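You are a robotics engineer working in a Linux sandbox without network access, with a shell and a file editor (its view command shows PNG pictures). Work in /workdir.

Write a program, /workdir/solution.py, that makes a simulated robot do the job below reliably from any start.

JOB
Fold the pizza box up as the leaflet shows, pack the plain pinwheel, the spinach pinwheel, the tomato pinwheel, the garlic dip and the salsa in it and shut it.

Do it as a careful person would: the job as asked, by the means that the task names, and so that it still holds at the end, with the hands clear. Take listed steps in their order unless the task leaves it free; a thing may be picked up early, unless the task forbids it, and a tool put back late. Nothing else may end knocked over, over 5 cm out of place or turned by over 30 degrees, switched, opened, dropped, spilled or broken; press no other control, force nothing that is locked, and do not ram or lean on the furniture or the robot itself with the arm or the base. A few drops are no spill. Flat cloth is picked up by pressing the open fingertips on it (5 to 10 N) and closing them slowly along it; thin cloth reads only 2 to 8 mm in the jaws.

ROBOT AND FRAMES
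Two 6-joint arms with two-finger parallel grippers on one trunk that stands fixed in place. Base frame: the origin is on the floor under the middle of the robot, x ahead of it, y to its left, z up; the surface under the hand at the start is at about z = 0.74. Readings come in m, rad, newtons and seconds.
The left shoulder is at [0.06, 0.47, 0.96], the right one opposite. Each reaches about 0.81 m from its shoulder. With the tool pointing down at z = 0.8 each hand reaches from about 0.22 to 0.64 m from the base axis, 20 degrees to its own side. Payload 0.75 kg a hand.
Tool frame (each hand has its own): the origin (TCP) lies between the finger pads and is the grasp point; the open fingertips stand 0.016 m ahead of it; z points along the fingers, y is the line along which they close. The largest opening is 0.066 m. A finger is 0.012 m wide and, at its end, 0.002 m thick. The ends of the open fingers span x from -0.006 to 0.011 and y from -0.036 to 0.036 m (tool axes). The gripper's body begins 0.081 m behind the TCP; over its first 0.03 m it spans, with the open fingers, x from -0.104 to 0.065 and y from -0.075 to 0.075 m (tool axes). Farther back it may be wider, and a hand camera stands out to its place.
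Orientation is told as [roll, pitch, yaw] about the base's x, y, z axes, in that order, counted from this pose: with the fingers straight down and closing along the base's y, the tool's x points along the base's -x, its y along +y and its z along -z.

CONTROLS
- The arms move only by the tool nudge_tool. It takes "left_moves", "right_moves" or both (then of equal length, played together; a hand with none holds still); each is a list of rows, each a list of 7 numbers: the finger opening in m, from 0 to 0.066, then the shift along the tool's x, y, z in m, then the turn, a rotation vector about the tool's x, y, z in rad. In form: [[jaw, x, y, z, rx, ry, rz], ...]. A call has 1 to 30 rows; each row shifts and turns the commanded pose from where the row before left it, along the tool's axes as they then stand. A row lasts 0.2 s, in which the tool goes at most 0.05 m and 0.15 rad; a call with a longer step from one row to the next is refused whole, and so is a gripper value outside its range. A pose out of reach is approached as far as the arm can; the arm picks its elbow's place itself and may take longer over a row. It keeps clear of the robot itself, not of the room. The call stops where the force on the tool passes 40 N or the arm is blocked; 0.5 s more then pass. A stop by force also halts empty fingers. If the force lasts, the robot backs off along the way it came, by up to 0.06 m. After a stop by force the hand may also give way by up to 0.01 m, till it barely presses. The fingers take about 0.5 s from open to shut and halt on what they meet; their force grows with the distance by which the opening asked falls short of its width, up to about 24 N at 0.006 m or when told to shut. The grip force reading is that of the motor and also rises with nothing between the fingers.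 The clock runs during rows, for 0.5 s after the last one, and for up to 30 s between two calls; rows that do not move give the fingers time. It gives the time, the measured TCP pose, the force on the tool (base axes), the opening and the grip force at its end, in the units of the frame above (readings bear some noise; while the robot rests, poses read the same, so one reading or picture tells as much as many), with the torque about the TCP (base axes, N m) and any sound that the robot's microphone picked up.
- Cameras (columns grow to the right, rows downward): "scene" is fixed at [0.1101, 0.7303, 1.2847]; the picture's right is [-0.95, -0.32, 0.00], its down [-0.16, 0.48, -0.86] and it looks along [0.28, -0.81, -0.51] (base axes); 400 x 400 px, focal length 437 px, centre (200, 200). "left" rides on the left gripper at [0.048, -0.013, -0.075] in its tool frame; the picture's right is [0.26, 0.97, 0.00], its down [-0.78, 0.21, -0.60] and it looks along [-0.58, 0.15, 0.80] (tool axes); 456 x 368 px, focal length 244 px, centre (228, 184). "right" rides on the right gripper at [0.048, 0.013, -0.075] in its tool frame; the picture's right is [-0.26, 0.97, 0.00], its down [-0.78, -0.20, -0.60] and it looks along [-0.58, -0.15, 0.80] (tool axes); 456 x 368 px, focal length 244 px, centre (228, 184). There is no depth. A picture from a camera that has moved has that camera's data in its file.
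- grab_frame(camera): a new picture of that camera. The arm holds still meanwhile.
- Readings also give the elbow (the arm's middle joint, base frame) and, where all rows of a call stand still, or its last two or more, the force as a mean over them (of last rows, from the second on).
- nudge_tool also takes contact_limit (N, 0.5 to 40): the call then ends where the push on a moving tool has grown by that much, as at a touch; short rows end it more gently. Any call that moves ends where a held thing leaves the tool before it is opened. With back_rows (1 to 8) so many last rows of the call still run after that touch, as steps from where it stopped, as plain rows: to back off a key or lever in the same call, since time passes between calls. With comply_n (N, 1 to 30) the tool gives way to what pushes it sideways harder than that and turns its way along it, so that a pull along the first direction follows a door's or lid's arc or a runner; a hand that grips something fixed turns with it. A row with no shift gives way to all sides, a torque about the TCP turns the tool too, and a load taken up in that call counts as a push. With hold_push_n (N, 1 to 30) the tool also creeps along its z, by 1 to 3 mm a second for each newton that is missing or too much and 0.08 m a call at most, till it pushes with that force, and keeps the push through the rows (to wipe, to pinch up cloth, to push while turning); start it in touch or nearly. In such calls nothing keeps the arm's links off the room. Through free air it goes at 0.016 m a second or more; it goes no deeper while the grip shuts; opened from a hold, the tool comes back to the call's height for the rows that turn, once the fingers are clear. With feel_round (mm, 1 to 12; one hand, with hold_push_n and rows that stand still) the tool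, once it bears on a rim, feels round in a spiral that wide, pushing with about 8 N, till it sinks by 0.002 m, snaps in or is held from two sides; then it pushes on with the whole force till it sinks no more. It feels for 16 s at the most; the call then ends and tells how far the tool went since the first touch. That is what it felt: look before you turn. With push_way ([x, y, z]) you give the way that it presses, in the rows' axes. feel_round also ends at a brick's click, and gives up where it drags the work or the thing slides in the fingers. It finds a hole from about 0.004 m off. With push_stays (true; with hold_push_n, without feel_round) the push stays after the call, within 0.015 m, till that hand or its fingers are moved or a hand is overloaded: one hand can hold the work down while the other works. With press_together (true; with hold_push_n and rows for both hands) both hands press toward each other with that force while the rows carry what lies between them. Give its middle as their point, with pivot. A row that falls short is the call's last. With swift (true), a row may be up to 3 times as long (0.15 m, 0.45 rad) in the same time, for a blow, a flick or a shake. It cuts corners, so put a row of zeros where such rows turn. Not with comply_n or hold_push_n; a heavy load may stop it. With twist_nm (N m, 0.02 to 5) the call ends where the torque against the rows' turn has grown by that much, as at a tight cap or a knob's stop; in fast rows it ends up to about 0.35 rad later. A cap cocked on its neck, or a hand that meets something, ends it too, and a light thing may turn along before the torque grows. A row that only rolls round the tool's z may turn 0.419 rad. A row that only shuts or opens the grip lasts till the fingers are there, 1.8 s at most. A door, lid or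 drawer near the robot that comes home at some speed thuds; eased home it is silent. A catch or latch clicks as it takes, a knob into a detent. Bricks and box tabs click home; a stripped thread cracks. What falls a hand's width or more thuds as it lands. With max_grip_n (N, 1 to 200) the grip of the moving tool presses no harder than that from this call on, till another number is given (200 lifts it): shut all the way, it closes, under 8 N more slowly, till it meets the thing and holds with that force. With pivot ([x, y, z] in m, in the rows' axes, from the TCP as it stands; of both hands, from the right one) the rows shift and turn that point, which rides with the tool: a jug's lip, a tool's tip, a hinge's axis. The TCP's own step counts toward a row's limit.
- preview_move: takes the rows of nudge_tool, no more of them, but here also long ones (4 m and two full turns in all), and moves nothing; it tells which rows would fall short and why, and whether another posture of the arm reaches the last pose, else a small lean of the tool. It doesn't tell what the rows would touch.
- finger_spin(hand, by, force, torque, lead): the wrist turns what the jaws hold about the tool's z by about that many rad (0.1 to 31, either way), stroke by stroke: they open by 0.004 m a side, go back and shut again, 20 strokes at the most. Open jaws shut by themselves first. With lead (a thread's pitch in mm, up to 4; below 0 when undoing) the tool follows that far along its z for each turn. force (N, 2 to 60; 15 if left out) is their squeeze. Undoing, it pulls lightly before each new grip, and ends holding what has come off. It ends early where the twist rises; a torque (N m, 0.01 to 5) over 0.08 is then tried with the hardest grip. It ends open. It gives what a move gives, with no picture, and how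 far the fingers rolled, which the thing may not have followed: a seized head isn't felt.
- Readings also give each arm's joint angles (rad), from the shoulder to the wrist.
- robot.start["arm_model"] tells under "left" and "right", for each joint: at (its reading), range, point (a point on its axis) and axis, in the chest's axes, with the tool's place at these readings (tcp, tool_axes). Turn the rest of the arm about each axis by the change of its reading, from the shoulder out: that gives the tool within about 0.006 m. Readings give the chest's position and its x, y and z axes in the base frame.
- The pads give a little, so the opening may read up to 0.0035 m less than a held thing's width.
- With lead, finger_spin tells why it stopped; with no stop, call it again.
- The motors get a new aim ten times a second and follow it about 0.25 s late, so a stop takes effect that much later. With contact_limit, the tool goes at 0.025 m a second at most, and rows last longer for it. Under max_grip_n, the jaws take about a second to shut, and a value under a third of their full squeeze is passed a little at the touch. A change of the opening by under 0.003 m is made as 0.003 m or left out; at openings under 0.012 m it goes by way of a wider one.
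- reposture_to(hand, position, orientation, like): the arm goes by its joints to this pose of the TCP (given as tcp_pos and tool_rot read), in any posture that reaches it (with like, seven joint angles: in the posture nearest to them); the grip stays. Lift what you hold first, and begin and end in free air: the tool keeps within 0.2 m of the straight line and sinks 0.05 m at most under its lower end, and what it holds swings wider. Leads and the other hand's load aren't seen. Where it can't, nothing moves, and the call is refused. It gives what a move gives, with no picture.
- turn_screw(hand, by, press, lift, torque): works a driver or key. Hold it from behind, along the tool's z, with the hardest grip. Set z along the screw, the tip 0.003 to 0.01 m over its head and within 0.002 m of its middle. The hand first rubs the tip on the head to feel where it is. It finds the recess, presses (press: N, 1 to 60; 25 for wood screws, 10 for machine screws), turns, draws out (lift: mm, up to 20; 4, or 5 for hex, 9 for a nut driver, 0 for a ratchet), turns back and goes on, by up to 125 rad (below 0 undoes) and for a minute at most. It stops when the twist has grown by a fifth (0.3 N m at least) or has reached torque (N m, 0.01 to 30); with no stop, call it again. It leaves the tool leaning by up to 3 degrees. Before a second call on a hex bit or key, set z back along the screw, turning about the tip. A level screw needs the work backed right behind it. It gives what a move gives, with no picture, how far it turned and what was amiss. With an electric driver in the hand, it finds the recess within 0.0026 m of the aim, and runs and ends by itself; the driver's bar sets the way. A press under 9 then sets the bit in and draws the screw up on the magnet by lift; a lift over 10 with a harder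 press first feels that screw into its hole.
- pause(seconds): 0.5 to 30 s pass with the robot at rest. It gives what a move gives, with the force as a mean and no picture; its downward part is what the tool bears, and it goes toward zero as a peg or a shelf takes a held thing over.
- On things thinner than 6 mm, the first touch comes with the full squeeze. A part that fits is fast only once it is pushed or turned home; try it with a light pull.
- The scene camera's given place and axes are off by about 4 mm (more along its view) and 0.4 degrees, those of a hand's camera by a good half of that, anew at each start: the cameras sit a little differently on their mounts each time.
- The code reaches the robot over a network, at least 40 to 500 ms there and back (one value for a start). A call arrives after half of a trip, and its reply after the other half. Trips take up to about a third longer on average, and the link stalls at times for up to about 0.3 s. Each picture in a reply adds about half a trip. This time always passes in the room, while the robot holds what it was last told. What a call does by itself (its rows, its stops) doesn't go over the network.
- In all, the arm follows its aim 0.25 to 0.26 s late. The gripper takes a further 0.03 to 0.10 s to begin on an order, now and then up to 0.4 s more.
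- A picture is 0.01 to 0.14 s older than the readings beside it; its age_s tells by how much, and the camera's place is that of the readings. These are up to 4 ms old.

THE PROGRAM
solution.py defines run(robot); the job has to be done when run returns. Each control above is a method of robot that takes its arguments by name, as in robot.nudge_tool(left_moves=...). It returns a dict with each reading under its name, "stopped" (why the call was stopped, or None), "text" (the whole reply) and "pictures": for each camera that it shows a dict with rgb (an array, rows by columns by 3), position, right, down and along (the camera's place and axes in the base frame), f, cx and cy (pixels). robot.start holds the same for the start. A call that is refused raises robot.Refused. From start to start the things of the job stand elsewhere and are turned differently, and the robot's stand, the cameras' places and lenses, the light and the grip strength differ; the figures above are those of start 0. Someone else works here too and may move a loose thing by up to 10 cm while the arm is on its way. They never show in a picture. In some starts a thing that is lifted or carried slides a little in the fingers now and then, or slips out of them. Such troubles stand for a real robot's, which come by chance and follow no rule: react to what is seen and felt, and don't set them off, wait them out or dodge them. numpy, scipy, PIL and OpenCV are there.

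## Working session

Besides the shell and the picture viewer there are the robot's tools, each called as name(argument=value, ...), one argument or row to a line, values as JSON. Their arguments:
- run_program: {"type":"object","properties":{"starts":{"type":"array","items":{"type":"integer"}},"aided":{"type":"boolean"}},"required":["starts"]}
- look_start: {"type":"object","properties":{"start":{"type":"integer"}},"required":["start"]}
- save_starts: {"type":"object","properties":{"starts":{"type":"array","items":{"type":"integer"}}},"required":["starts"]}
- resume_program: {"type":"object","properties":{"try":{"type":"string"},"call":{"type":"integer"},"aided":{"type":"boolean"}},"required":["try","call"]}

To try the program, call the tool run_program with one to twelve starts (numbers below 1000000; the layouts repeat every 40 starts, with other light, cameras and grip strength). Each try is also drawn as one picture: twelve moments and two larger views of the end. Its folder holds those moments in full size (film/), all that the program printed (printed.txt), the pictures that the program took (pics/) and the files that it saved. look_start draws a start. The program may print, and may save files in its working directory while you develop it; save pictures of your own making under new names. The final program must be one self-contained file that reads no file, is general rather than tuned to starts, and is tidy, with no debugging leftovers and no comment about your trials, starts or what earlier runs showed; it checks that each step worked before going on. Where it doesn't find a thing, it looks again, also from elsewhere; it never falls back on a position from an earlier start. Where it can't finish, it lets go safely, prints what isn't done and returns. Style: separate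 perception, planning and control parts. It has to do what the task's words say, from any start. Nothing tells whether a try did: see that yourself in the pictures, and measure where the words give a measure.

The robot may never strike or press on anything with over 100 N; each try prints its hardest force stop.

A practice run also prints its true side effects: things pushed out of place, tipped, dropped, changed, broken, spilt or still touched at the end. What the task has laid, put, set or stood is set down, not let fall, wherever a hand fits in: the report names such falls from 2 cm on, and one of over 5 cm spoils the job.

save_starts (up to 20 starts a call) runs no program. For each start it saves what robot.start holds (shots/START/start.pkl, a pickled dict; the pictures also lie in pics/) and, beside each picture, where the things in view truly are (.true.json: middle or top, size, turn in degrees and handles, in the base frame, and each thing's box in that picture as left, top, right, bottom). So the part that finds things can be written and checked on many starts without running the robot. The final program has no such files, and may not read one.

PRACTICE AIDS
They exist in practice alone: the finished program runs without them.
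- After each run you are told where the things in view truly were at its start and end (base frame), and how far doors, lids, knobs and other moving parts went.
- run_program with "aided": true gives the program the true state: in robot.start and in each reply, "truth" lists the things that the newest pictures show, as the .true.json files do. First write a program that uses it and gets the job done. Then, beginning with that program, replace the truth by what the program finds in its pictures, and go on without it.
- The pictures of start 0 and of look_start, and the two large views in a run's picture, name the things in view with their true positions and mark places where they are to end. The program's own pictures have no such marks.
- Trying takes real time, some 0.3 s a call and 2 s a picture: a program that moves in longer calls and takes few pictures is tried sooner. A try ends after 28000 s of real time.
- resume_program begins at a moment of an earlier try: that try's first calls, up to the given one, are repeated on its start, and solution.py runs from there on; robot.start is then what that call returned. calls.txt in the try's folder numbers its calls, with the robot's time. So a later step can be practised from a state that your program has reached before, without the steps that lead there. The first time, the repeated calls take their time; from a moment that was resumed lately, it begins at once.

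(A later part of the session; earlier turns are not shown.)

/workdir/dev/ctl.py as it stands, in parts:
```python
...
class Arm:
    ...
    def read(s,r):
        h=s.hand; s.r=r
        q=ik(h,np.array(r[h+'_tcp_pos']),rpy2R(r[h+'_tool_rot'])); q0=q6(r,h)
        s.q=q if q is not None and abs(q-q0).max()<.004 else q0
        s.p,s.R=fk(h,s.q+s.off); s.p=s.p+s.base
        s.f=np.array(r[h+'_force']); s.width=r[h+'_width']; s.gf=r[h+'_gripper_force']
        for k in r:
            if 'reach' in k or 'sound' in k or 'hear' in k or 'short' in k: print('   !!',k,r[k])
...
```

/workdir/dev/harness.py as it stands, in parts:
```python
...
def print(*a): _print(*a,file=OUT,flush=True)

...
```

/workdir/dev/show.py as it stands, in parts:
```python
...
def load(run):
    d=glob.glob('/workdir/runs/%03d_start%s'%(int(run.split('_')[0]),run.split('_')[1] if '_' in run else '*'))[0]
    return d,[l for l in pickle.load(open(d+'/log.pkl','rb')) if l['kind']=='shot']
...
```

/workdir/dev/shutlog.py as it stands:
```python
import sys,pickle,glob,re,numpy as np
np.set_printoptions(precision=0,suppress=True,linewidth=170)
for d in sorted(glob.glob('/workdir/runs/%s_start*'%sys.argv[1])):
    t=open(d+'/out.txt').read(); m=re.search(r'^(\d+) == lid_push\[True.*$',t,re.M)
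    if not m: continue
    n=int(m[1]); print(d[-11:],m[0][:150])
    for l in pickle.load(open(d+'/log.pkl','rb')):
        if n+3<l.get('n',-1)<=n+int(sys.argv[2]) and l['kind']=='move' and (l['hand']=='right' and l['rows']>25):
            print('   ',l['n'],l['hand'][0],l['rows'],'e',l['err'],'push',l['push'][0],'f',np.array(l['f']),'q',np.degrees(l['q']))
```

```bash
cd /workdir && cat src/c_plan.py; cat dev/h5.py dev/hl.py dev/mk.py
```

```text
# ======================================================================================
# PLANNING
# ======================================================================================

FREE = np.zeros((2, 3))
Step = namedtuple("Step", "pose jaw push box", defaults=(None, FREE, None))


def pushing(force, at=0.0):
    """A force that the hand exerts, `at` millimetres from its middle along its closing line."""
    return np.array([force, np.multiply(force, at)])


def down(newtons, at=0.0):
    return pushing(-Z * newtons, at)


Action = namedtuple("Action", "options holds", defaults=((),))
AMPLE, ENOUGH, TOO_TIGHT = 14, 3, -3     # millimetres to spare, beyond the margins of things
MOST_EFFORT = 15000                      # postures to try in one search for a place


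class Trouble(Exception):
    """A step that cannot be done or did not work."""


def at_crease(crease, out, along, up, rise, flip, skew=0.0, offset=0.0):
    """A hand pose in a crease's frame. The hand's back points `rise` degrees up from the flat
    panel, leans by `skew` along the crease, and its jaws close across the crease. The point
    (out, along, up) lies `offset` from the hand's middle toward the inner finger."""
    grasp = pose(np.array([[0, 0, -1], [-flip, 0, 0], [0, flip, 0.0]]))
    return crease @ shift(out, along, up) @ turn(Y, -rise) @ shift(z=-offset) @ turn(Z, skew) @ grasp


def on_panel(crease, angle, out, along, flip, skew=0.0, ahead=0.0):
    """The hand with its fingertips on either face of a panel that is folded by `angle`."""
    return at_crease(crease @ turn(Y, -angle), out, along, 0, ahead, flip, skew)


# ---- keeping clear -------------------------------------------------------------------

def block(frame, low, high, margin, rounded=False):
    """A solid between two corners (mm) of a frame, to be kept `margin` millimetres away from."""
    low, high = np.array(low, float), np.array(high, float)
    return inverse(frame @ shift(*(low + high) / 2)), np.abs(high - low) / 2 * MM, margin * MM, rounded


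def disc_block(foot, margin):
    return block(pose(position=foot), (-RADIUS, -RADIUS, 0), (RADIUS, RADIUS, HEIGHT), margin, True)


def tray_blocks(tray):
    """The tray, and the space over it where the goods may lie."""
    corner, inner = TRAY * [0.5, 0.5, 1], TRAY * [0.5, 0.5, 0] + [-15, -15, TRAY_FLOOR + HEIGHT]
    return [block(tray, high * [-1, -1, -3], high, 8) for high in (corner, inner)]


def rim_blocks(tray):
    corner = TRAY * [0.5, 0.5, 1]
    return [block(tray @ turn(Z, half), low, corner, 0) for half in (0, 180)
            for low in ((corner[0] - TRAY_RIM, -corner[1], 0), (-corner[0], corner[1] - TRAY_RIM, 0))]


def beam(a, b, radius, margin):
    frame = pose(Rotation.align_vectors([b - a], [Z])[0].as_matrix(), a)
    return block(frame, (-radius, -radius, -radius), (radius, radius, np.linalg.norm(b - a) / MM + radius), margin)


class Solids:
    def __init__(self, blocks):
        self.to_local, self.halves, self.margins, self.rounded = (np.array(part) for part in zip(*blocks))

    def gap(self, points, radii):
        """How many millimetres a set of balls has to spare."""
        local = points @ self.to_local[:, :3, :3].transpose(0, 2, 1) + self.to_local[:, None, :3, 3]
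        local[self.rounded] = np.linalg.norm(local[self.rounded, :, :2], axis=2)[..., None] * X + local[self.rounded] * Z
        beyond = np.abs(local) - self.halves[:, None]
        distance = np.linalg.norm(np.maximum(beyond, 0), axis=2) + np.minimum(beyond.max(2), 0)
        return (distance - radii - self.margins[:, None]).min() / MM


HAND_PARTS = [((-35, -75, -127), (35, 75, -97)), ((-104, -25, -150), (-35, 25, -100)), ((35, -30, -125), (62, 30, -90))]
FINGER_SECTIONS = np.array([(0, -1.3, 8.2, 0, 3), (15, -7, 11, 1.5, 9), (30, -12, 14, 3, 15), (50, -19, 17, 5, 22),
                            (75, -25, 17, 7, 28)])     # so far behind the tip: least and most x, least and most y


def hand_points(pitch):
    return np.concatenate([
        np.stack(np.meshgrid(*[np.linspace(a, b, int((b - a) / pitch) + 2) for a, b in zip(*part)]), -1).reshape(-1, 3)
        for part in HAND_PARTS]) * MM


def finger_points(backs):
    sections = np.array([np.interp(backs, FINGER_SECTIONS[:, 0], column) for column in FINGER_SECTIONS.T]).T
    return np.array([(x, y, -back) for back, x0, x1, y0, y1 in sections for x in (x0, (x0 + x1) / 2, x1) for y in (y0, y1)])


def both_fingers(points, jaw):
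    points = (points + [0, jaw / 2, 0]) * MM
    return np.r_[points, points * [1, -1, 1]]


HAND_POINTS, FINGER_POINTS = hand_points(26), finger_points(FINGER_SECTIONS[:, 0])
FINE_HAND_POINTS, FINE_FINGER_POINTS = hand_points(8), finger_points(np.arange(0, 76, 4))
ROBOT = Solids([block(np.eye(4), (-200, -620, 770), (160, 620, 830), 22)]
               + [block(pose(position=shoulder), low, high, 22) for shoulder in SHOULDER.values()
                  for low, high in (((-100, -100, -130), (90, 100, -85)), ((-55, -55, -85), (55, 55, 30)))])


def arm_balls(T, joints, jaw):
    """Balls (middles, radii) that cover a hand, its wrist and its forearm; the fingers' come first."""
    hand = apply(T, np.r_[both_fingers(FINGER_POINTS, jaw), HAND_POINTS])
    links = np.r_[np.linspace(apply(T, (0, 0, -0.15)), joints[4], 3), np.linspace(joints[4], joints[2], 9)[1:]]
    return np.r_[hand, links], np.r_[np.zeros(len(hand)), np.full(len(links), 0.036)]


def box_blocks(box, margin):
    return [block(frame, PANELS[name].outline.min(0) / MM, PANELS[name].outline.max(0) / MM, margin)
            for name, frame in box.frames().items()]


def table_block(margin):
    return block(np.eye(4), (-1000, -1500, 0), (1500, 1500, TABLE / MM), margin)


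class Room:
    """What the arms must keep clear of, and ways and viewpoints that do so."""

    def __init__(self, tracker, arms):
        self.tracker, self.arms, self.random, self.effort = tracker, arms, np.random.default_rng(0), 0
        self.things = {"unseen": [block(np.eye(4), (500, -900, 740), (900, 900, 1010), 0),
                                  block(np.eye(4), (150, -900, 740), (900, 900, 870), 0)]}

    def _things(self, but=()):
        return [part for name, thing in self.things.items() if name not in but for part in thing]

    def _arm_blocks(self, hand, q, jaw, margin):
        T, joints = self.tracker.arm(hand, q)
        return [block(T, *part, margin) for part in HAND_PARTS] + [
            block(T, (-20, -jaw / 2 - 22, -97), (16, jaw / 2 + 22, 0), margin - 10),
            beam(apply(T, (0, 0, -0.15)), joints[4], 36, margin), beam(joints[4], joints[2], 36, margin),
            beam(joints[2], joints[1], 40, margin)]

    def solids(self, hand):
        """All that is in the way of a hand that travels."""
        other = self.arms[OTHER[hand]]
        return Solids([table_block(12)] + self._things() + box_blocks(self.tracker.box, 26 if self.arms[hand].loaded else 14)
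                      + self._arm_blocks(other.hand, other.q, other.jaw, 30))

    def gap(self, hand, q, jaw, solids):
        """The millimetres that a posture has to spare; the joints' ends and a straight wrist count as well."""
        T, _, joints = arm_chain(hand, q)
        reach = (0.602 - np.linalg.norm(joints[4] - joints[0])) / MM
        return min(ROBOT.gap(*arm_balls(T, joints, jaw)), solids.gap(*arm_balls(*self.tracker.arm(hand, q), jaw)),
                   (joint_margin(q) - 0.04) * 200, (q[4] - 0.22) * 200, reach)

    def spare(self, plan, holder=None, floor=-1000):
        """The millimetres that an arm has to spare while its fingers work on the box, beside
        a hand that holds the box down. Below `floor`, the exact figure does not matter."""
        blocks = self._things(("tray", "goods") if plan.close else ())
        if holder:
            blocks += self._arm_blocks(holder.hand, self.tracker.joints_for(holder.hand, holder.contact), holder.start.jaw, 25)
        solids, least, postures = Solids(blocks), np.inf, [None]
        for step in plan.samples:
            self.effort += 1
            postures.append(self.tracker.joints_for(plan.hand, step.pose, postures[-1]))
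            least = -1000 if postures[-1] is None else min(least, self.gap(plan.hand, postures[-1], step.jaw, solids))
            if least <= floor:
                return least
        for step, q in zip(plan.samples, postures[1:]):
            points, radii = (part[2 * len(FINGER_POINTS):] for part in arm_balls(*self.tracker.arm(plan.hand, q), 0))
            gap = Solids([table_block(2)] + (box_blocks(step.box, 2) if step.box else [])).gap(points, radii)
            least = min(least, gap) if gap < 0 else least
        if plan.close:
            points, solids = np.r_[both_fingers(FINE_FINGER_POINTS, plan.start.jaw), FINE_HAND_POINTS], Solids(plan.close)
            least = min(least, *(3 * solids.gap(apply(step.pose, points), 0) for step in plan["near"][1:]))
        return least

    def room_for(self, box):
        """The millimetres that the box has to spare at its place."""
        points = np.concatenate([apply(frame, RIMS[name][0][::3]) for name, frame in box.frames().items()])
        return min(Solids(self._things()).gap(points, 0) + 6, ROBOT.gap(points, 0) + 16)

    def _room_on_way(self, plan, box):
        """The millimetres that the box has to spare while it is moved, if that is too little and less than it has now."""
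        least = min((self.room_for(step.box) for step in plan.samples if step.box), default=AMPLE)
        return least if least < min(0, self.room_for(box)) - 2 else AMPLE

    def choose(self, action, box, floor=-1000):
        """The first way of doing an action that has ample room, or else the roomiest: (spare, option, hold)."""
        best, most = (floor, None, None), self._room_on_way(action.options[0](box), box)
        for hold in action.holds or [None]:
            holder = hold and hold(box)
            limit = min(most, self.spare(holder, floor=best[0])) if hold else most
            for option in action.options:
                if best[0] >= limit:
                    break
                spare = min(limit, self.spare(option(box), holder, best[0]))
                if spare > best[0]:
                    best = spare, option, hold
            if best[0] >= most:
                break
        return best

    def place_for(self, needs, liked, box, carry):
        """The place nearest to a liked one where the box has room for some actions, given as
        (action, crease angles), and to which `carry` can bring it: (spare, place)."""
        def distance(offset):
            return np.linalg.norm(np.multiply(offset, (1, 0.7, 2.5)))

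        best, self.effort = (TOO_TIGHT, None), 0
        for offset in sorted(itertools.product(range(-45, 46, 15), range(-80, 81, 20), range(-15, 16, 5)), key=distance):
            if self.effort > MOST_EFFORT or best[0] >= max(ENOUGH + 1 - distance(offset) / 40, AMPLE - distance(offset) / 4):
                break
            place = on_table(liked[0] + offset[0] * MM, liked[1] + offset[1] * MM, np.radians(liked[2] + offset[2]))
            spare = min(AMPLE, self.room_for(box.placed(place)) + AMPLE / 2)
            for need in list(needs) if spare > best[0] else ():
                spare = min(spare, self.choose(need[0], box.bent(need[1]).placed(place), best[0] + 1)[0])
                if spare <= best[0] + 1:
                    needs, spare = [need] + [other for other in needs if other is not need], best[0]
                    break
            if spare > best[0]:
                way = self.choose(carry(place), box, max(best[0] - AMPLE / 2, TOO_TIGHT))
                if way[1]:
                    best = max(best, (min(spare, way[0] + AMPLE / 2), place), key=lambda pair: pair[0])
        return best

    def route(self, hand, goal, jaw):
        """Postures that lead through free air from where the arm is to the goal."""
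        start, solids = self.arms[hand].aim_q, self.solids(hand)
        nodes = [start, goal] + [q for end in (start, goal) for q in self._ways_out(hand, end)]
        ends = [(q, min(0, self.gap(hand, q, jaw, solids)) - 1.5) for q in (start, goal)]

        def free(a, b):
            for k in sorted(steps(0, 1, 0.014 / max(travel(a, b), 1e-6)), key=lambda k: abs(k - 0.5)):
                q = a + k * (b - a)
                allowed = min(least * max(0, 1 - travel(q, end) / 0.12) for end, least in ends)
                if self.gap(hand, q, jaw, solids) < allowed - 0.5:
                    return False
            return True

        known = {}
        for _ in range(5):
            lengths = np.array([[travel(a, b) + 0.1 * np.abs(a - b).max() + 0.02 for b in nodes] for a in nodes])
            while True:
                for pair in (pair for pair, ok in known.items() if not ok):
                    lengths[pair] = lengths[pair[::-1]] = np.inf
                before = dijkstra(lengths, indices=1, return_predecessors=True)[1]
                if before[0] < 0:
                    break
                path = [0]
                while path[-1] != 1:
                    path.append(before[path[-1]])
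                for pair in zip(path, path[1:]):
                    if pair not in known:
                        known[pair] = free(nodes[pair[0]], nodes[pair[1]])
                    if not known[pair]:
                        break
                else:
                    return [nodes[k] for k in path[1:]]
            tries = (start + self.random.random(6) * (goal - start) + self.random.normal([0, -0.3, 0, 0, 0, 0], 0.35)
                     for _ in range(400))
            nodes += itertools.islice((q for q in tries if self.gap(hand, q, jaw, solids) > 8), 10)
        raise Trouble(f"the {hand} hand finds no free way")

    def _ways_out(self, hand, q):
        T = self.tracker.hand_pose(hand, q)
        poses = [T @ shift(z=-40), T @ shift(z=-90), shift(z=50) @ T, shift(z=130) @ T]
        postures = [self.tracker.joints_for(hand, place, q) for place in poses]
        return [q for q in postures + [q - [0, 0.25, 0, 0, 0, 0], q - [0, 0.6, -0.1, 0, 0, 0]] if q is not None]

    def viewpoints(self, hand, target, like, distances, spread=50, count=40):
        """Free postures, turned up to `spread` degrees from the pose `like`, that show the target above the fingers."""
        solids, found = self.solids(hand), []
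        focal, centre, _ = self.tracker.lens[hand]
        for _ in range(count * 15):
            turned = self.random.uniform(-1, 1, 3) * np.radians(spread) * [0.8, 0.8, 1.4]
            place = pose(like[:3, :3] @ spin(turned)) @ self.tracker.mount[hand]
            ray = place[:3, :3] @ np.r_[(self.random.uniform((180, 75), (290, 125)) - centre) / focal, 1]
            place[:3, 3] = target - ray / np.linalg.norm(ray) * self.random.uniform(*distances)
            q = self.tracker.joints_for(hand, place @ inverse(self.tracker.mount[hand]))
            if q is not None and ray[2] < -0.3 and self.gap(hand, q, OPEN, solids) > 6:
                found.append(q)
            if len(found) == count:
                break
        return found


def travel(a, b):
    """About how far the hand's parts go between two postures, in metres."""
    return np.abs(a - b) @ [0.5, 0.5, 0.4, 0.2, 0.2, 0.1]


def leaning(hand, place, lean):
    """The hand over a place, its back leaning toward its shoulder and its camera on that side."""
    away = place - SHOULDER[hand]
    return pose(position=place) @ turn(Z, np.degrees(np.arctan2(away[1], away[0]))) @ turn(Y, -lean) @ DOWN
def run(robot):
    W=begin(robot,Job); QUIET[0]=True; TALK[0]=False; LIMIT[0]=SPY.t+2600
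    stages=[('s',W.survey),('a',W.raise_sides),('b',partial(W.turn_ears_in,'front')),('c',W.roll_front_wall),('d',partial(W.turn_ears_in,'back')),
            ('e',W.raise_lid_flaps),('f',W.raise_back_wall),('g',W.pack),('h',W.shut)]
    try:
        for name,f in stages:
            if name in getattr(W,'done',''): continue
            ONLY[:]=[] if name in 'sabc' else ["FBE","NBE","BW","L","FWi","NWi","FL"]
            f(); snap(); W.done=getattr(W,'done','')+name; print(SPY.n,'DONE',name,'t=%.0f'%SPY.t,describe(truth()),goods(W) if name in 'gh' else ''); checkpoint(name,W)
        W.clear_hands(); snap(); print('END',describe(truth()))
    except (Trouble,Enough) as t: print('TROUBLE',repr(t))
    finally: savelog()
def lidrep(tag,W):
    B=truth(); a=lambda n:SPY.truth[tname(n)]['now'] if tname(n) in SPY.seen else np.nan; A=W.right
    print(SPY.n,tag,'BW%.1f L%.1f FWi%.1f NWi%.1f FS%.1f NS%.1f FL%.1f'%tuple(a(n) for n in('back wall','lid','far wing','near wing','far side','near side','flap')),
          describe(Box(B.floor,{})),'e',(A.pose-A.aim)[:3,3]*1e3,'f',np.array(A.reply['right_force']),'fl',np.array(A.reply['left_force']))
import sys,glob,base64,pickle,py_compile
# mk.py exp.py [run checkpoint]
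src=''.join(open(f).read() for f in sorted(glob.glob('/workdir/src/*.py')))
res=''
if len(sys.argv)>2:
    d=glob.glob(f'/workdir/runs/{int(sys.argv[2].split("_")[0]):03d}_start{sys.argv[2].split("_")[1] if "_" in sys.argv[2] else "*"}')[0]
    b=open(f'{d}/cp_{sys.argv[3]}.pkl','rb').read()
    if len(sys.argv)>4:
        st=pickle.loads(b); n=st['n']=int(sys.argv[4]); L=[l for l in pickle.load(open(d+'/log.pkl','rb')) if 'x' in l and l['n']>n][0]
        st['tracker'].update(state=L['x'],covariance=L['P'],rival={}); st['arms']={h:{} for h in st['arms']}; st['true']=('Box',L['floor'],L['angles']); b=pickle.dumps(st)
    res=base64.b64encode(b).decode(); print('resume',d.split('/')[-1],pickle.loads(b)['n'])
open('/workdir/solution.py','w').write(src+open('/workdir/dev/harness.py').read()+f'RESUME="{res}"\n'+''.join(open('/workdir/dev/'+f+'.py').read() for f in sys.argv[1].split('+')))
py_compile.compile('/workdir/solution.py',doraise=True)
```

```bash
cd /workdir && cat dev/h12.py dev/h13.py dev/harness.py; python3 dev/shutlog.py 069 9 | head -70
```

```text
def lidrep(tag,W):
    B=truth(); a=lambda n:SPY.truth[tname(n)]['now'] if tname(n) in SPY.seen else np.nan; A=W.right
    print(SPY.n,tag,'BW%.1f L%.1f FWi%.1f NWi%.1f FS%.1f NS%.1f FL%.1f'%tuple(a(n) for n in('back wall','lid','far wing','near wing','far side','near side','flap')),
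          describe(Box(B.floor,{})),'e',(A.pose-A.aim)[:3,3]*1e3,'f',np.array(A.reply['right_force']),'fl',np.array(A.reply['left_force']))
def run(robot):
    W=begin(robot,Job); QUIET[0]=True; TALK[0]=False; LIMIT[0]=SPY.t+300
    try:
        with W.doing(pushing_lid(shut=True),5,{}) as (arm,plan):
            W.lead(arm,plan['near']); n=0
            for k,step in enumerate(plan['work']):
                W.lead(arm,[step])
                if step.box.angles['lid']>19:
                    if n%5==0: snap()
                    n+=1; arm.wait(.5); lidrep('cmd%.0f'%step.box.angles['lid'],W)
                    if np.linalg.norm(arm.reply['right_force'])>30: break
            snap('right'); snap('left'); snap(); arm.wait(5); lidrep('held',W)
            raise Enough()
    except (Trouble,Enough) as t: print('TROUBLE',repr(t))
    finally: savelog()
TOO_TIGHT=-25
def run(robot):
    W=begin(robot,Job); QUIET[0]=True; TALK[0]=False; LIMIT[0]=SPY.t+600
    a=lambda n:SPY.truth[tname(n)]['now'] if tname(n) in SPY.seen else np.nan
    del W.room.things['goods']
    holds=[partial(hold_down,"left",(-5,4,21.3),l,h,20,newtons=18) for l,h in((32,100),(38,115),(37,98))]
    try:
        for wing,out,top,rel in (("near wing",18,158,97),("far wing",20,152,97)):
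            W.check(W.right,[wing,'lid','back wall'])
            def course(box): return morph(box,{wing:top}),morph(box.bent({wing:top}),{wing:rel},8),box.bent({wing:84})
            with W.doing(pinching(wall_grasps(wing,84,out,30),course,holds),5,{wing:4}) as (arm,plan):
                W.pinch(arm,plan); snap(); print('pinched',a(wing),arm.width,arm.squeeze)
                W.lead(arm,plan['work'][:-4]); snap('right')
                for st in plan['work'][-4:]: W.lead(arm,[st]); print('cmd',st.box.angles[wing],a(wing),arm.width,a('back wall'),a('lid'),(arm.pose-arm.aim)[:3,3]*1e3,arm.reply['right_force'])
                print('top',a(wing),arm.width,arm.squeeze,'BW',a('back wall'),a('lid'))
                arm.wait(10); print('top',a(wing),arm.width)
                W.lead(arm,plan['back']); snap('right'); print('back',a(wing),arm.width)
                for j in (6,10,14,18,22,28):
                    arm.move(jaw=j); print(' open',j,a(wing))
            snap(); arm.wait(5); print('free',a('far wing'),a('near wing'))
        W.check(W.right,['far wing','near wing','lid','back wall'])
        print('est',W.box.angles['far wing'],W.box.angles['near wing'])
        for k in range(3):
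            W.right.grip(); print('empty',W.right.width,W.right.squeeze); W.right.wait(.5); print('empty',W.right.width); W.right.move(jaw=20)
    except (Trouble,Enough) as t: print('TROUBLE',repr(t))
    finally: savelog()


# ---- dev harness
import pickle,base64,time
np.set_printoptions(precision=1,suppress=True,linewidth=170)
LOG=[]; LIMIT=[1800]
class Enough(Exception): pass
def tname(n): return 'pizza box '+n.replace('far ','left ').replace('near ','right ').replace('wing','lid wing').replace('flap','lid flap')
SHORT={n:''.join(w[0] for w in n.split()).upper() for n in CREASES}; SHORT.update({'far wing':'FWi','near wing':'NWi','flap':'FL'})
class Spy:
    def __init__(s,robot,n=0):
        s.robot,s.start,s.Refused,s.n=robot,robot.start,robot.Refused,n; s.truth={}; s.seen=[]; s.note(robot.start)
    def note(s,r):
        if r.get('truth') is not None:
            s.seen=[t['name'] for t in r['truth']]
            for t in r['truth']: s.truth[t['name']]=t
        s.t=r.get('t',getattr(s,'t',0))
        for k in r:
            if 'reach' in k or 'sound' in k or 'hear' in k or 'short' in k: print('   !!',s.n,k[:40],str(r[k])[:80])
        if r.get('stopped'): print('   STOP',s.n,r['stopped'][:120])
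    def __getattr__(s,k):
        def f(**kw):
            if s.t>LIMIT[0]: raise Enough()
            r=getattr(s.robot,k)(**kw); s.n+=1; s.note(r); return r
        return f
def true_box(spy,old):
    ang={n:spy.truth[tname(n)]['now'] if tname(n) in spy.seen else old.angles[n] for n in CREASES}
    B=Box(np.eye(4),ang); P=[];Q=[]
    if 'pizza box' in spy.seen: P.append([0,0,0]);Q.append(spy.truth['pizza box']['centre'])
    F=B.frames()
    for n in CREASES:
        if tname(n) in spy.seen and all(tname(m) in spy.seen for m in lineage(n)[1:-1]) and 'ear' not in n and 'wing' not in n:
            P.append(F[n][:3,3]);Q.append(spy.truth[tname(n)]['pivot'])
    if not P: return Box(old.floor,ang)
    P,Q=np.array(P,float),np.array(Q); T=old.floor.copy(); b=spy.truth['pizza box']
    flat='pizza box' in spy.seen and b['tilt']==0 and b['centre'][2]<.7425
    if 'pizza box' in spy.seen:
        y=np.radians(b['yaw']+180)
        if flat or abs(np.angle(np.exp(1j*(y-np.arctan2(T[1,0],T[0,0])))))>.05: T[:3,:3]=spin(Z*y)
    R=Rotation.align_vectors(np.r_[Q-Q.mean(0),T[:3,:3].T*.02],np.r_[P-P.mean(0),np.eye(3)*.02])[0].as_matrix()
    if flat: R=spin(Z*np.arctan2(R[1,0],R[0,0]))
    T=pose(R,Q.mean(0)-R@P.mean(0))
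    if flat: T[2,3]=TABLE+CARD*MM/2
    return Box(T,ang)
ONLY=[]
def describe(B):
    e=Rotation.from_matrix(B.floor[:3,:3]).as_euler('xyz',degrees=True); p=B.floor[:3,3]*1e3
    return '[%.0f %.0f %.1fd'%(p[0],p[1],e[2])+(' z%.0f r%.0f p%.0f'%(p[2]-741.3,e[0],e[1]) if abs(e[:2]).max()>.5 or p[2]>743 else '')+'] '+' '.join('%s=%.0f'%(SHORT[n],a) for n,a in B.angles.items() if abs(a)>=2 and (not ONLY or SHORT[n] in ONLY))
def tips(A,B):
    T=inverse(B.floor)@A.pose
    return ' '.join('(%.0f %.0f %.1f)'%tuple(apply(T,[0,sg*A.width/2*MM,0])*1e3+[0,0,1.3]) for sg in((-1,1) if A.width>4 else (0,)))
TRUE=[Box(on_table(.35,-.15,0),{n:0 for n in CREASES})]
def truth():
    if SPY.truth: TRUE[0]=true_box(SPY,TRUE[0])
    return TRUE[0]
def rep(tag,A):
    B=truth()
    print(SPY.n,tag,A.hand[0],'w%.1f g%.0f'%(A.width,A.squeeze),tips(A,B if SPY.truth else A.tracker.box),describe(B) if SPY.truth else ''); return B
def snap(cam='scene',tag=''):
    LOG.append(dict(kind='shot',tag=tag,cam=cam,pic=SPY.grab_frame(camera=cam)['pictures'][cam]))
def checkpoint(name,W):
    W.right.wait(.5)
    st=dict(n=SPY.n,truth=SPY.truth,true=TRUE[0],tracker={k:v for k,v in W.tracker.__dict__.items() if k not in('last','free_views')},things=W.room.things,
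            W={k:v for k,v in W.__dict__.items() if k not in('tracker','arms','left','right','room','view')},
            arms={h:{k:v for k,v in a.__dict__.items() if k not in('robot','tracker','reply','partner')} for h,a in W.arms.items()})
    pickle.dump(plain(st),open(f'cp_{name}.pkl','wb'))
def plain(o):
    if isinstance(o,Box): return ('Box',o.floor,o.angles)
    if isinstance(o,dict): return {k:plain(v) for k,v in o.items()}
    return o
def unplain(o):
    if isinstance(o,tuple) and len(o)==3 and isinstance(o[0],str) and o[0]=='Box': return Box(*o[1:])
    if isinstance(o,dict): return {k:unplain(v) for k,v in o.items()}
    return o
def begin(robot,make):
    global SPY
    st=unplain(pickle.loads(base64.b64decode(RESUME))) if RESUME else None
    SPY=Spy(robot,st['n'] if st else 0)
    if st: SPY.start={**robot.start,'pictures':{h:dict(right=X,down=Y,along=Z,position=X,f=1,cx=1,cy=1,rgb=np.zeros((2,2,3))) for h in SIGN}}
    W=make(SPY)
    if st:
        SPY.truth={**st['truth'],**SPY.truth}; TRUE[0]=st['true']
        W.tracker.__dict__.update(st['tracker']); W.room.things={k:[(*b,False)[:4] for b in t] for k,t in st['things'].items()}; W.__dict__.update(st['W'])
        if not W.tracker.lookalikes: W.tracker.lookalikes=[f for k,t in W.room.things.items() for b in t for f in faces(inverse(b[0]),-b[1]/MM,b[1]/MM)]
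        for h,a in W.arms.items(): a.__dict__.update({k:v for k,v in st['arms'][h].items() if k!='lost'})
    return W
def savelog(): pickle.dump(LOG,open('log.pkl','wb'))
_play=Arm._play
def play(s,rows,**o):
    if not rows: return True
    m=min(joint_margin(r[0]) for r in rows)
    if m<.02: print('   LIMIT',np.degrees(min((r[0] for r in rows),key=joint_margin)))
    ok=_play(s,rows,**o); LOG.append(dict(kind='move',hand=s.hand,n=SPY.n,q=s.q,aim=s.aim_q,heading=s.heading,trim=s.trim.copy(),push=s.push,rows=len(rows),w=s.width,g=s.squeeze,err=(s.pose-s.aim)[:3,3]*1e3,f=s.reply[s.hand+'_force'])); return ok
Arm._play=play
_sight=Tracker.sight
def sight(s,*a): SPY.shot=a; return _sight(s,*a)
Tracker.sight=sight
_correct=Tracker.correct
QUIET=[False]
def correct(s,si,search=0.):
    x,P,rv=s.state.copy(),s.covariance.copy(),dict(s.rival); t=time.process_time(); v=_correct(s,si,search); t=time.process_time()-t; B=truth(); E=s._box(s.last.state)
    d=inverse(B.floor)@E.floor
    bad=' '.join('%s=%.0f%+.0f~%.0f'%(SHORT[n],B.angles[n],E.angles[n]-B.angles[n],s.doubt(s.bends([n]))) for n in CREASES if abs(E.angles[n]-B.angles[n])>2.5)
    tag='%s %s%s m%.0f s%.1f z%.0f'%(si.hand[0],v[:4],'*' if search else '',s.last.matched,s.last.stray,s.last.surprise)+(' err %.0f %.0f %.1fd %s'%(*(E.floor-B.floor)[:2,3]*1e3,np.degrees(np.arctan2(d[1,0],d[0,0])),bad) if SPY.truth else ' '+describe(E))
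    if not QUIET[0] or v!=FITS: print(SPY.n,'  #%d'%sum(l['kind']=='shot' for l in LOG),tag)
    LOG.append(dict(kind='shot',tag=tag,cam=si.hand,args=SPY.shot[:4],pic=dict(rgb=SPY.shot[4]),x=x,P=P.astype('f8'),search=search,alike=s.lookalikes,rival=rv,fit=s.last.state.copy(),white=s.white[si.hand],mount=s.mount[si.hand],lens=s.lens[si.hand],floor=B.floor,angles=B.angles,n=SPY.n,cpu=t,
                    truth={n:SPY.truth[n] for n in SPY.seen if 'pizza' not in n}))
    return v
Tracker.correct=correct
TALK=[True]; FINE=[99]
def lead(arm,way,**o):
    n=FINE[0] if len(way)>8 else 99
    for k in range(0,max(len(way),1),n):
        ok=arm.follow(way[k:k+n],**o)
        if TALK[0] and way: rep('   .',arm)
        if not ok: break
    if not ok: raise Trouble(f"the {arm.hand} hand was stopped")
Hands.lead=staticmethod(lead)
_doing=Hands.doing
def doing(s,action,slip,creases,or_else=()):
    sp,o,h=s.room.choose(action,s.box)
    def nm(o): return o and o.func.__name__+str([tuple(a) if isinstance(a,Grasp) else a.func.__name__ if isinstance(a,partial) else a for a in o.args if not isinstance(a,np.ndarray)]).replace("'","").replace('right, ','')
    print(SPY.n,'==',nm(o),nm(h) or '','spare %.0f t=%.0f'%(sp,SPY.t),describe(truth()) if SPY.truth and not TALK[0] else ''); return _doing(s,action,slip,creases,or_else)
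Hands.doing=doing
_insist=Arm.insist
def insist(s,way,most):
    f=s.follow
    def follow(w,**o):
        r=f(w,**o); TALK[0] and rep('   i e%.0f,%.0f,%.0f F%.0f,%.0f,%.0f'%(*(s.aim-s.pose)[:3,3]*1e3,*s.push[0]),s); return r
    s.follow=follow
    try: return _insist(s,way,most)
    finally: del s.follow
Arm.insist=insist
_print=print; OUT=open('out.txt','w')
def print(*a): _print(*a,file=OUT,flush=True)

def goods(W):
    B=truth(); o=[]
    for n in GOODS:
        t=SPY.truth.get(n)
        if t:
            c=np.array(t['centre']); l=apply(inverse(B.floor),c)*1e3
            o.append('%s'%n[:2]+('[%.0f %.0f %.0f]'%(*l[:2],c[2]*1e3-740) if abs(l[:2]).max()<100 else '(%.0f %.0f %.0f)'%(*c[:2]*1e3,c[2]*1e3-740))+(' tilt%.0f'%t['tilt'] if t['tilt'] else ''))
    return ' '.join(o)
_name_discs=name_discs
def name_discs(discs,known):
    f=_name_discs(discs,known); SPY.discs=discs,f; return f
_spot=Workplace.spot
def spot(s,*a):
    r=_spot(s,*a); d,f=SPY.discs; LOG[-1]['discs']=[tuple(x) for x in d]
    if not QUIET[0] or TALK[0]: print(SPY.n,'  spot',' '.join('%s%.2f'%(n[:2],f[n].roundness)+('(%.0f,%.0f)'%tuple((s.goods[n]-SPY.truth[n]['centre'])[:2]*1e3) if n in SPY.truth else '') for n in r),'| other',' '.join('%.2f'%x.roundness for x in d if not any(x is y for y in f.values()) and x.roundness>.5))
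    return r
Workplace.spot=spot
_ferry=Hands.ferry
def ferry(s,n):
    print(SPY.n,'== ferry',n,'t=%.0f'%SPY.t)
    try: return _ferry(s,n)
    finally: print('    ',goods(s))
Hands.ferry=ferry
_held=Hands._feel_for
def held(s,n):
    if TALK[0] and n in SPY.truth: print('     held w%.1f g%.1f'%(s.left.width,s.left.squeeze),np.round(apply(inverse(s.left.pose),SPY.truth[n]['centre'])*1e3),'tilt',SPY.truth[n]['tilt'],'z%.0f'%(SPY.truth[n]['centre'][2]*1e3-740))
    return _held(s,n)
Hands._feel_for=held
def wall(tag,A):
    a=[SPY.truth[tname(n)]['now'] for n in ('front wall','wall top','inner wall')]; h=np.radians(np.cumsum(a)); L=np.array([48.9,6.9,50.1]); B=truth()
    T=inverse(B.floor)@A.pose
    print(SPY.n,tag,'w%.1f g%.0f'%(A.width,A.squeeze),'%.1f %.1f %.1f'%tuple(a),'tab v%.1f z%.1f'%(101.6+L@np.cos(h),L@np.sin(h)),tips(A,B),'lean%.0f'%np.degrees(np.arcsin(-T[1,2])),'' if all(tname(n) in SPY.seen for n in ('front wall','wall top','inner wall')) else 'STALE', 'z%.0f'%(B.floor[2,3]*1e3-741.3) if B.floor[2,3]>.743 else '')
_latch=Hands._latch
def latch(s,A,plan):
    if not SPY.truth: return _latch(s,A,plan)
    g=A.grip
    def grip(*a): r=g(*a); wall('   grip%s'%(a and a[0] or ''),A); return r
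    A.grip=grip
    try: return _latch(s,A,plan)
    finally: del A.grip; wall('   latched',A)
Hands._latch=latch
069_start17 634 == lid_push[True, -30, 0] flap_tuck[0, 36] spare 14 t=1755 [379 -98 0.0d] BW=39 L=9 FL=83 FBE=86 FWi=84 NBE=85 NWi=80
    641 r 38 e [0. 0. 0.] push [0. 0. 0.] f [ 2. -1.  2.] q [ 37.  18. 117.  43.  33. -88.]
069_start80 618 == lid_push[True, 0, 0] flap_tuck[0, 36] spare 14 t=1477 [380 -108 5.1d] BW=39 L=9 FL=83 FBE=86 FWi=84 NBE=85 NWi=84
    625 r 38 e [-3.  2. -2.] push [-0.  2. -4.] f [-7. -7.  3.] q [ 34.  26. 108.  39.  42. -89.]
069_start81 629 == lid_push[True, 0, 0] flap_tuck[0, 36] spare 14 t=1576 [376 -109 1.2d] BW=39 L=8 FL=82 FBE=86 FWi=83 NBE=85 NWi=83
    636 r 38 e [0. 0. 0.] push [0. 0. 0.] f [3. 1. 3.] q [ 32.  21. 112.  42.  39. -91.]
069_start82 611 == lid_push[True, 0, 0] flap_tuck[0, 36] spare 14 t=1520 [368 -105 1.6d] BW=38 L=10 FL=82 FBE=85 FWi=84 NBE=85 NWi=85
    618 r 38 e [-3.  3. -2.] push [-0.  2. -4.] f [-5. -6.  2.] q [ 36.  22. 114.  43.  34. -85.]
069_start85 590 == lid_push[True, 0, 0] flap_tuck[0, 36] spare 14 t=1379 [371 -103 4.7d] BW=39 L=9 FL=83 FBE=86 FWi=84 NBE=85 NWi=83
    598 r 38 e [-3.  2. -1.] push [-0.  2. -4.] f [-4. -7.  3.] q [ 36.  24. 110.  39.  39. -89.]
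069_start87 679 == lid_push[True, 0, 0] flap_tuck[0, 36] spare 14 t=1879 [373 -102 -0.6d] BW=40 L=10 FL=84 FBE=87 FWi=84 NBE=86 NWi=84
    686 r 38 e [0. 0. 0.] push [0. 0. 0.] f [4. 1. 1.] q [ 31.  20. 113.  47.  37. -91.]
069_start89 717 == lid_push[True, 0, 0] flap_tuck[0, 36] spare 14 t=1831 [372 -100 0.5d] BW=39 L=9 FL=83 FBE=85 FWi=83 NBE=86 NWi=83
    724 r 38 e [-3. -2. -4.] push [-0.  2. -4.] f [-7. -9.  5.] q [ 35.  24. 112.  42.  36. -92.]
069_start93 642 == lid_push[True, 0, 0] flap_tuck[0, 36] spare 14 t=1654 [375 -121 -0.3d] BW=38 L=5 FL=83 FBE=86 FWi=83 NBE=85 NWi=85
    649 r 38 e [-3.  0. -3.] push [-0.  2. -4.] f [-7. -7.  4.] q [ 33.  22. 115.  44.  36. -93.]
069_start95 648 == lid_push[True, 0, 0] flap_tuck[0, 36] spare 14 t=1547 [369 -99 0.9d] BW=38 L=7 FL=83 FBE=87 FWi=83 NBE=85 NWi=80
    656 r 38 e [0. 0. 0.] push [0. 0. 0.] f [5. 1. 3.] q [ 32.  20. 112.  47.  39. -92.]
069_start96 584 == lid_push[True, 0, 0] flap_tuck[0, 36] spare 14 t=1468 [372 -98 1.6d] BW=38 L=8 FL=83 FBE=86 FWi=85 NBE=85 NWi=83
    591 r 38 e [-1. -1. -3.] push [-0.  2. -4.] f [-5. -6.  4.] q [ 34.  23. 111.  45.  36. -90.]
069_start98 574 == lid_push[True, 0, 0] flap_tuck[-30, 36] spare 14 t=1578 [375 -122 -0.5d] BW=38 L=7 FL=83 FBE=87 FWi=84 NBE=85 NWi=85
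    581 r 38 e [-3. -1. -2.] push [ 0.  2. -4.] f [-4. -6.  3.] q [ 32.  21. 116.  46.  34. -93.]
```

```bash
cd /workdir && ls runs | tail -8; for r in 071 072 073; do echo == $r; cat runs/${r}_start81/out.txt | cut -c1-200; done
```

```text
069_start93
069_start95
069_start96
069_start98
070_start81
071_start81
072_start81
073_start81
== 071
631 == handling[(far wing, 26, 0, 1, -18, 84), <function run.<locals>.course at 0x7f33c96bfc40>] hold_down[left, (-5, 4, 21.3), 32, 100, 20] spare -12 t=1579 [376 -109 1.1d] FW=89 WT=93 IW=86 BW=39 L=
TROUBLE Trouble('there is no room for the hands')
== 072
631 == handling[(far wing, 26, 0, 1, -18, 84), <function run.<locals>.course at 0x7f325ccefc40>] hold_down[left, (-5, 4, 21.3), 37, 98, 20] spare -2 t=1579 [376 -109 1.1d] FW=89 WT=93 IW=86 BW=39 L=8 
pinched 84.5 2.0 22.9
top 142.7 2.4 23.2 BW 39.6 2.9
top 142.5 2.4
back 95.5 2.0
 open 6 88.9
 open 10 85.5
 open 14 84.8
 open 18 84.8
 open 22 84.8
 open 28 84.8
free 84.8 83.0
658 == handling[(near wing, 22, 30, 1, 0, 84), <function run.<locals>.course at 0x7f32472dd120>] hold_down[left, (-5, 4, 21.3), 32, 100, 20] spare -0 t=1642 [375 -110 0.3d] FW=89 WT=93 IW=86 BW=38 L=8
pinched 84.6 2.0 22.7
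top 144.1 2.0 22.8 BW 35.3 9.7
top 143.9 2.0
back 96.3 2.0
 open 6 92.2
 open 10 88.8
 open 14 85.7
 open 18 85.7
 open 22 85.7
 open 28 85.7
free 84.8 85.7
est {'front wall': np.float64(89.41352375830466), 'wall top': np.float64(85.92259219523663), 'inner wall': np.float64(93.99690089048504), 'back wall': np.float64(38.1361101315029), 'lid': np.float64(7
684 == lid_push[True, 0, 0] flap_tuck[0, 36] spare 14 t=1702 [375 -110 0.3d] FW=89 WT=93 IW=86 BW=37 L=8 FL=82 FS=90 FFE=90 FBE=86 FWi=85 NS=90 NFE=90 NBE=85 NWi=83
712 cmd34 BW90.5 L33.7 FWi84.8 NWi85.7 FSnan NSnan FL82.4 [374 -108 0.3d]  e [-2.   2.5 -0.1] f [-4.6 -5.2  2.6] fl [-5.2  6.5  2.5]
713 cmd37 BW90.5 L36.1 FWi84.8 NWi85.7 FSnan NSnan FL82.4 [374 -108 0.3d]  e [-1.6  1.8 -0.2] f [-4.9 -7.7  3.5] fl [-4.3  5.6  2.3]
714 cmd40 BW90.5 L38.6 FWi84.8 NWi85.7 FSnan NSnan FL82.4 [374 -108 -0.0d]  e [-2.4  1.2 -0.6] f [-4.9 -6.6  2.5] fl [-4.3  5.   1.8]
715 cmd43 BW90.5 L41.1 FWi84.8 NWi85.7 FSnan NSnan FL82.4 [374 -108 -0.0d]  e [-2.7  1.  -0.3] f [-4.4 -6.9  2.1] fl [-3.3  5.9  1.1]
716 cmd46 BW90.5 L43.7 FWi85.8 NWi85.7 FSnan NSnan FL82.4 [374 -107 0.3d]  e [-2.4  0.9 -0.6] f [-5.  -7.3  3.3] fl [-4.   5.5  1.4]
718 cmd49 BW90.5 L46.0 FWi86.3 NWi86.1 FSnan NSnan FL82.4 [374 -107 0.3d]  e [-2.2 -0.1 -0.3] f [-5.7 -7.2  2.5] fl [-3.5  5.6  1.4]
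719 cmd52 BW90.5 L48.8 FWi86.9 NWi86.7 FSnan NSnan FL82.4 [374 -107 0.3d]  e [-2.6 -0.6 -0.6] f [-4.7 -7.4  2.6] fl [-3.6  5.2  2.4]
720 cmd55 BW90.5 L52.5 FWi87.5 NWi87.4 FSnan NSnan FL82.4 [374 -107 0.0d]  e [-2.6 -0.5 -1. ] f [-5.  -6.3  1.8] fl [-3.   5.5  1.4]
721 cmd58 BW90.5 L55.8 FWi87.5 NWi87.4 FSnan NSnan FL82.4 [374 -107 -0.0d]  e [-2.9 -0.8 -1.6] f [-3.2 -6.5  2.7] fl [-3.6  6.4  2.2]
722 cmd60 BW90.5 L58.4 FWi87.5 NWi87.4 FSnan NSnan FL82.4 [374 -107 -0.0d]  e [-2.9 -1.1 -1.5] f [-4.5 -6.4  2.4] fl [-2.7  5.3  2.1]
724 cmd63 BW90.5 L62.6 FWi87.6 NWi87.5 FSnan NSnan FL82.4 [374 -107 -0.0d]  e [-3.1 -1.4 -1.9] f [-4.8 -7.4  3.1] fl [-2.2  4.2  0.5]
725 cmd66 BW90.5 L67.0 FWi87.6 NWi87.5 FSnan NSnan FL82.4 [374 -107 -0.0d]  e [-2.9 -1.9 -2.9] f [-6.  -7.4  2.8] fl [-2.5  5.3  2.1]
726 cmd69 BW90.5 L71.3 FWi87.7 NWi87.6 FSnan NSnan FL82.4 [374 -107 -0.0d]  e [-2.8 -2.3 -3.3] f [-5.  -7.2  3.7] fl [-1.5  5.1  1.3]
727 cmd72 BW90.5 L75.0 FWi87.7 NWi87.6 FSnan NSnan FL82.4 [374 -107 -0.0d]  e [-2.9 -2.7 -3.5] f [-6.  -7.4  3.4] fl [-2.1  5.3  0.6]
TROUBLE Enough()
== 073
631 == handling[(near wing, 18, 0, 1, 18, 84), <function run.<locals>.course at 0x7fa120203c40>] hold_down[left, (-5, 4, 21.3), 32, 100, 20] spare -2 t=1580 [376 -109 1.1d] FW=89 WT=93 IW=86 BW=39 L=8
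pinched 84.9 2.0 23.1
cmd 143.2 141.1 2.0 37.3 7.8 [ 1.3 -3.3 -2.5] [-8.3, -3.2, 0.9]
cmd 148.13333333333333 140.1 3.7 42.6 -3.0 [-0.2 -5.1 -3.4] [-11.1, -5.2, 0.2]
cmd 153.06666666666666 139.8 5.1000000000000005 45.6 -10.7 [-1.5 -2.7 -3.7] [-14.8, -5.3, 3.0]
cmd 158.0 139.1 5.8 36.6 -3.5 [-1.4 -2.  -3.4] [-14.6, -5.1, 3.0]
top 139.1 5.8 22.6 BW 36.6 -3.5
top 138.4 5.8
back 94.6 2.0
 open 6 92.7
 open 10 91.1
 open 14 87.4
 open 18 85.6
 open 22 85.6
 open 28 85.6
free nan 85.6
661 == handling[(far wing, 20, -30, 1, 0, 84), <function run.<locals>.course at 0x7fa10a4dbec0>] hold_down[left, (-5, 4, 21.3), 38, 115, 20] spare -2 t=1642 [389 -105 -3.5d] FW=89 WT=93 IW=86 BW=38 FL
pinched 85.4 2.0 23.4
cmd 137.42857142857144 133.3 2.7 37.6 -2.1 [-3.2 -2.4 -4.6] [1.6, 6.2, -0.7]
cmd 142.28571428571428 138.4 2.7 37.7 -2.0 [-3.3 -2.2 -4.9] [2.7, 6.8, -0.2]
cmd 147.14285714285714 143.3 2.7 37.9 -1.4 [-2.9 -1.  -4.4] [-1.4, 3.2, 3.1]
cmd 152.0 139.4 3.7 28.0 8.7 [-2.1 -3.1 -5.9] [4.5, 6.5, 4.5]
top 139.4 3.7 22.8 BW 28.0 8.7
top 138.8 3.7
back 98.6 2.0
 open 6 85.0
 open 10 85.0
 open 14 85.0
 open 18 85.0
 open 22 85.0
 open 28 85.0
free 85.0 nan
est 82.50933211550709 82.65678246303527
empty 0.0 17.9
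empty 0.0
empty 0.0 17.8
empty 0.0
empty 0.0 18.2
empty 0.0
```

```bash
cd /workdir && cat dev/moves.py; grep -h "wing, 26" runs/068_start*/out.txt runs/069_start*/out.txt | cut -c1-150 | head -8; cat > dev/wings.py <<'EOF'
import sys,glob,re,pickle,numpy as np
for run in sys.argv[1:]:
  for d in sorted(glob.glob(f'/workdir/runs/{run}_start*')):
    try: L=pickle.load(open(d+'/log.pkl','rb')); lines=open(d+'/out.txt').read().split('\n')
    except Exception as e: continue
    acts=[l for l in lines if ' == ' in l or 'DONE' in l]
    for a,b in zip(acts,acts[1:]):
        m=re.match(r'(\d+) == handling\[\((far|near) wing, (\d+), (-?\d+), (-?\d+), (-?\d+), 84\)',a)
        if not m: continue
        n0=int(m[1]); n1=int(b.split()[0]); key='FWi' if m[2]=='far' else 'NWi'
        mv=[l for l in L if l['kind']=='move' and l['hand']=='right' and n0<l['n']<=n1 and l['w']<9]
        sh=[l for l in L if l['kind']=='shot' and 'angles' in l and n0<l['n']<=n1]
        name=m[2]+' wing'
        print(d.split('/')[-1][:12],m[2][0],'out',m[3],'al',m[4].rjust(3),'fl',m[5].rjust(2),'sk',m[6].rjust(3),'w',' '.join('%.1f'%l['w'] for l in mv),'g%.0f'%mv[0]['g'],'e',np.round(mv[1]['err']).astype(int) if len(mv)>1 else '','%.1f -> %.1f'%(sh[0]['angles'][name],sh[-1]['angles'][name]), re.search(r'BW=\d+( L=-?\d+)?',a)[0])
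EOF
python3 dev/wings.py 068 069
```

```text
# moves.py run n0 n1 : moves and looks between two calls
import sys,glob,pickle,numpy as np
np.set_printoptions(precision=0,suppress=True,linewidth=170)
run=sys.argv[1]; d=glob.glob('/workdir/runs/%03d_start%s'%(int(run.split('_')[0]),run.split('_')[1] if '_' in run else '*'))[0]
k=-1
for l in pickle.load(open(d+'/log.pkl','rb')):
    k+=l['kind']=='shot'
    if int(sys.argv[2])<=l.get('n',-1)<=int(sys.argv[3]):
        if l['kind']=='shot': print(l['n'],'#%d'%k,l['tag'])
        else: print(l['n'],l['hand'][0],'rows',l['rows'],'err',l['err'],'push',l['push'][0],'f',np.array(l['f']),'w%.1f'%l.get('w',-1),'q',np.degrees(l['q']))
416 == handling[(far wing, 26, 0, 1, 0, 84), bend] hold_down[left, (0, 10, 1.3), 32, 100, 66.0] spare 14 t=1110 [371 -111 -0.2d] BW=25 FBE=86 FWi=64 N
447 == handling[(near wing, 26, 0, 1, 0, 84), bend] hold_down[left, (0, 10, 1.3), 32, 100, 66.0] spare 14 t=1205 [371 -113 -0.5d] BW=23 FL=-8 FBE=86 F
394 == handling[(far wing, 26, 0, 1, 0, 84), bend] hold_down[left, (0, 10, 1.3), 32, 100, 66.0] spare 14 t=942 [375 -96 0.4d] BW=25 L=-2 FBE=85 FWi=63
426 == handling[(near wing, 26, 0, 1, 0, 84), bend] hold_down[left, (0, 10, 1.3), 32, 100, 66.0] spare 14 t=1030 [376 -99 -0.0d] BW=24 L=-3 FBE=85 FWi
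419 == handling[(far wing, 26, 0, 1, 0, 84), bend] hold_down[left, (0, 10, 1.3), 32, 100, 66.0] spare 14 t=1189 [330 -59 4.5d] BW=26 FBE=87 FWi=64 NBE
450 == handling[(near wing, 26, 0, 1, 0, 84), bend] hold_down[left, (0, 10, 1.3), 32, 100, 66.0] spare 14 t=1290 [330 -60 4.5d] BW=27 L=-3 FBE=87 FWi=
402 == handling[(far wing, 26, 0, 1, 0, 84), bend] hold_down[left, (0, 10, 1.3), 32, 100, 66.0] spare 14 t=1053 [378 -92 1.2d] BW=26 FBE=85 FWi=62 NBE
454 == handling[(near wing, 26, 0, 1, 0, 84), bend] hold_down[left, (0, 10, 1.3), 32, 100, 66.0] spare 14 t=1322 [350 -117 -5.0d] BW=26 L=-10 FL=-9 FBTraceback (most recent call last):
  File "/workdir/dev/wings.py", line 11, in <module>
    mv=[l for l in L if l['kind']=='move' and l['hand']=='right' and n0<l['n']<=n1 and l['w']<9]
                                                                                       ~^^^^^
KeyError: 'w'
```

```bash
cd /workdir && sed -n 428,445p runs/069_start95/calls.txt | cut -c1-220; python3 - <<'EOF'
import pickle
L=pickle.load(open('/workdir/runs/069_start95/log.pkl','rb'))
print([l.keys() for l in L if l['kind']=='move'][0])
EOF
```

```text
428 1034.0 s nudge_tool
429 1036.6 s nudge_tool
430 1043.6 s nudge_tool
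431 1045.3 s nudge_tool
432 1045.4 s grab_frame
433 1051.5 s nudge_tool
434 1052.9 s nudge_tool
435 1052.9 s grab_frame
436 1055.6 s nudge_tool
437 1061.9 s nudge_tool
438 1062.0 s grab_frame
439 1064.3 s nudge_tool
440 1065.3 s nudge_tool
441 1068.5 s nudge_tool
442 1079.1 s pause
443 1082.9 s nudge_tool
444 1084.5 s nudge_tool
445 1087.0 s nudge_tool
dict_keys(['kind', 'hand', 'n', 'q', 'aim', 'heading', 'trim', 'push', 'rows', 'err', 'f'])
```

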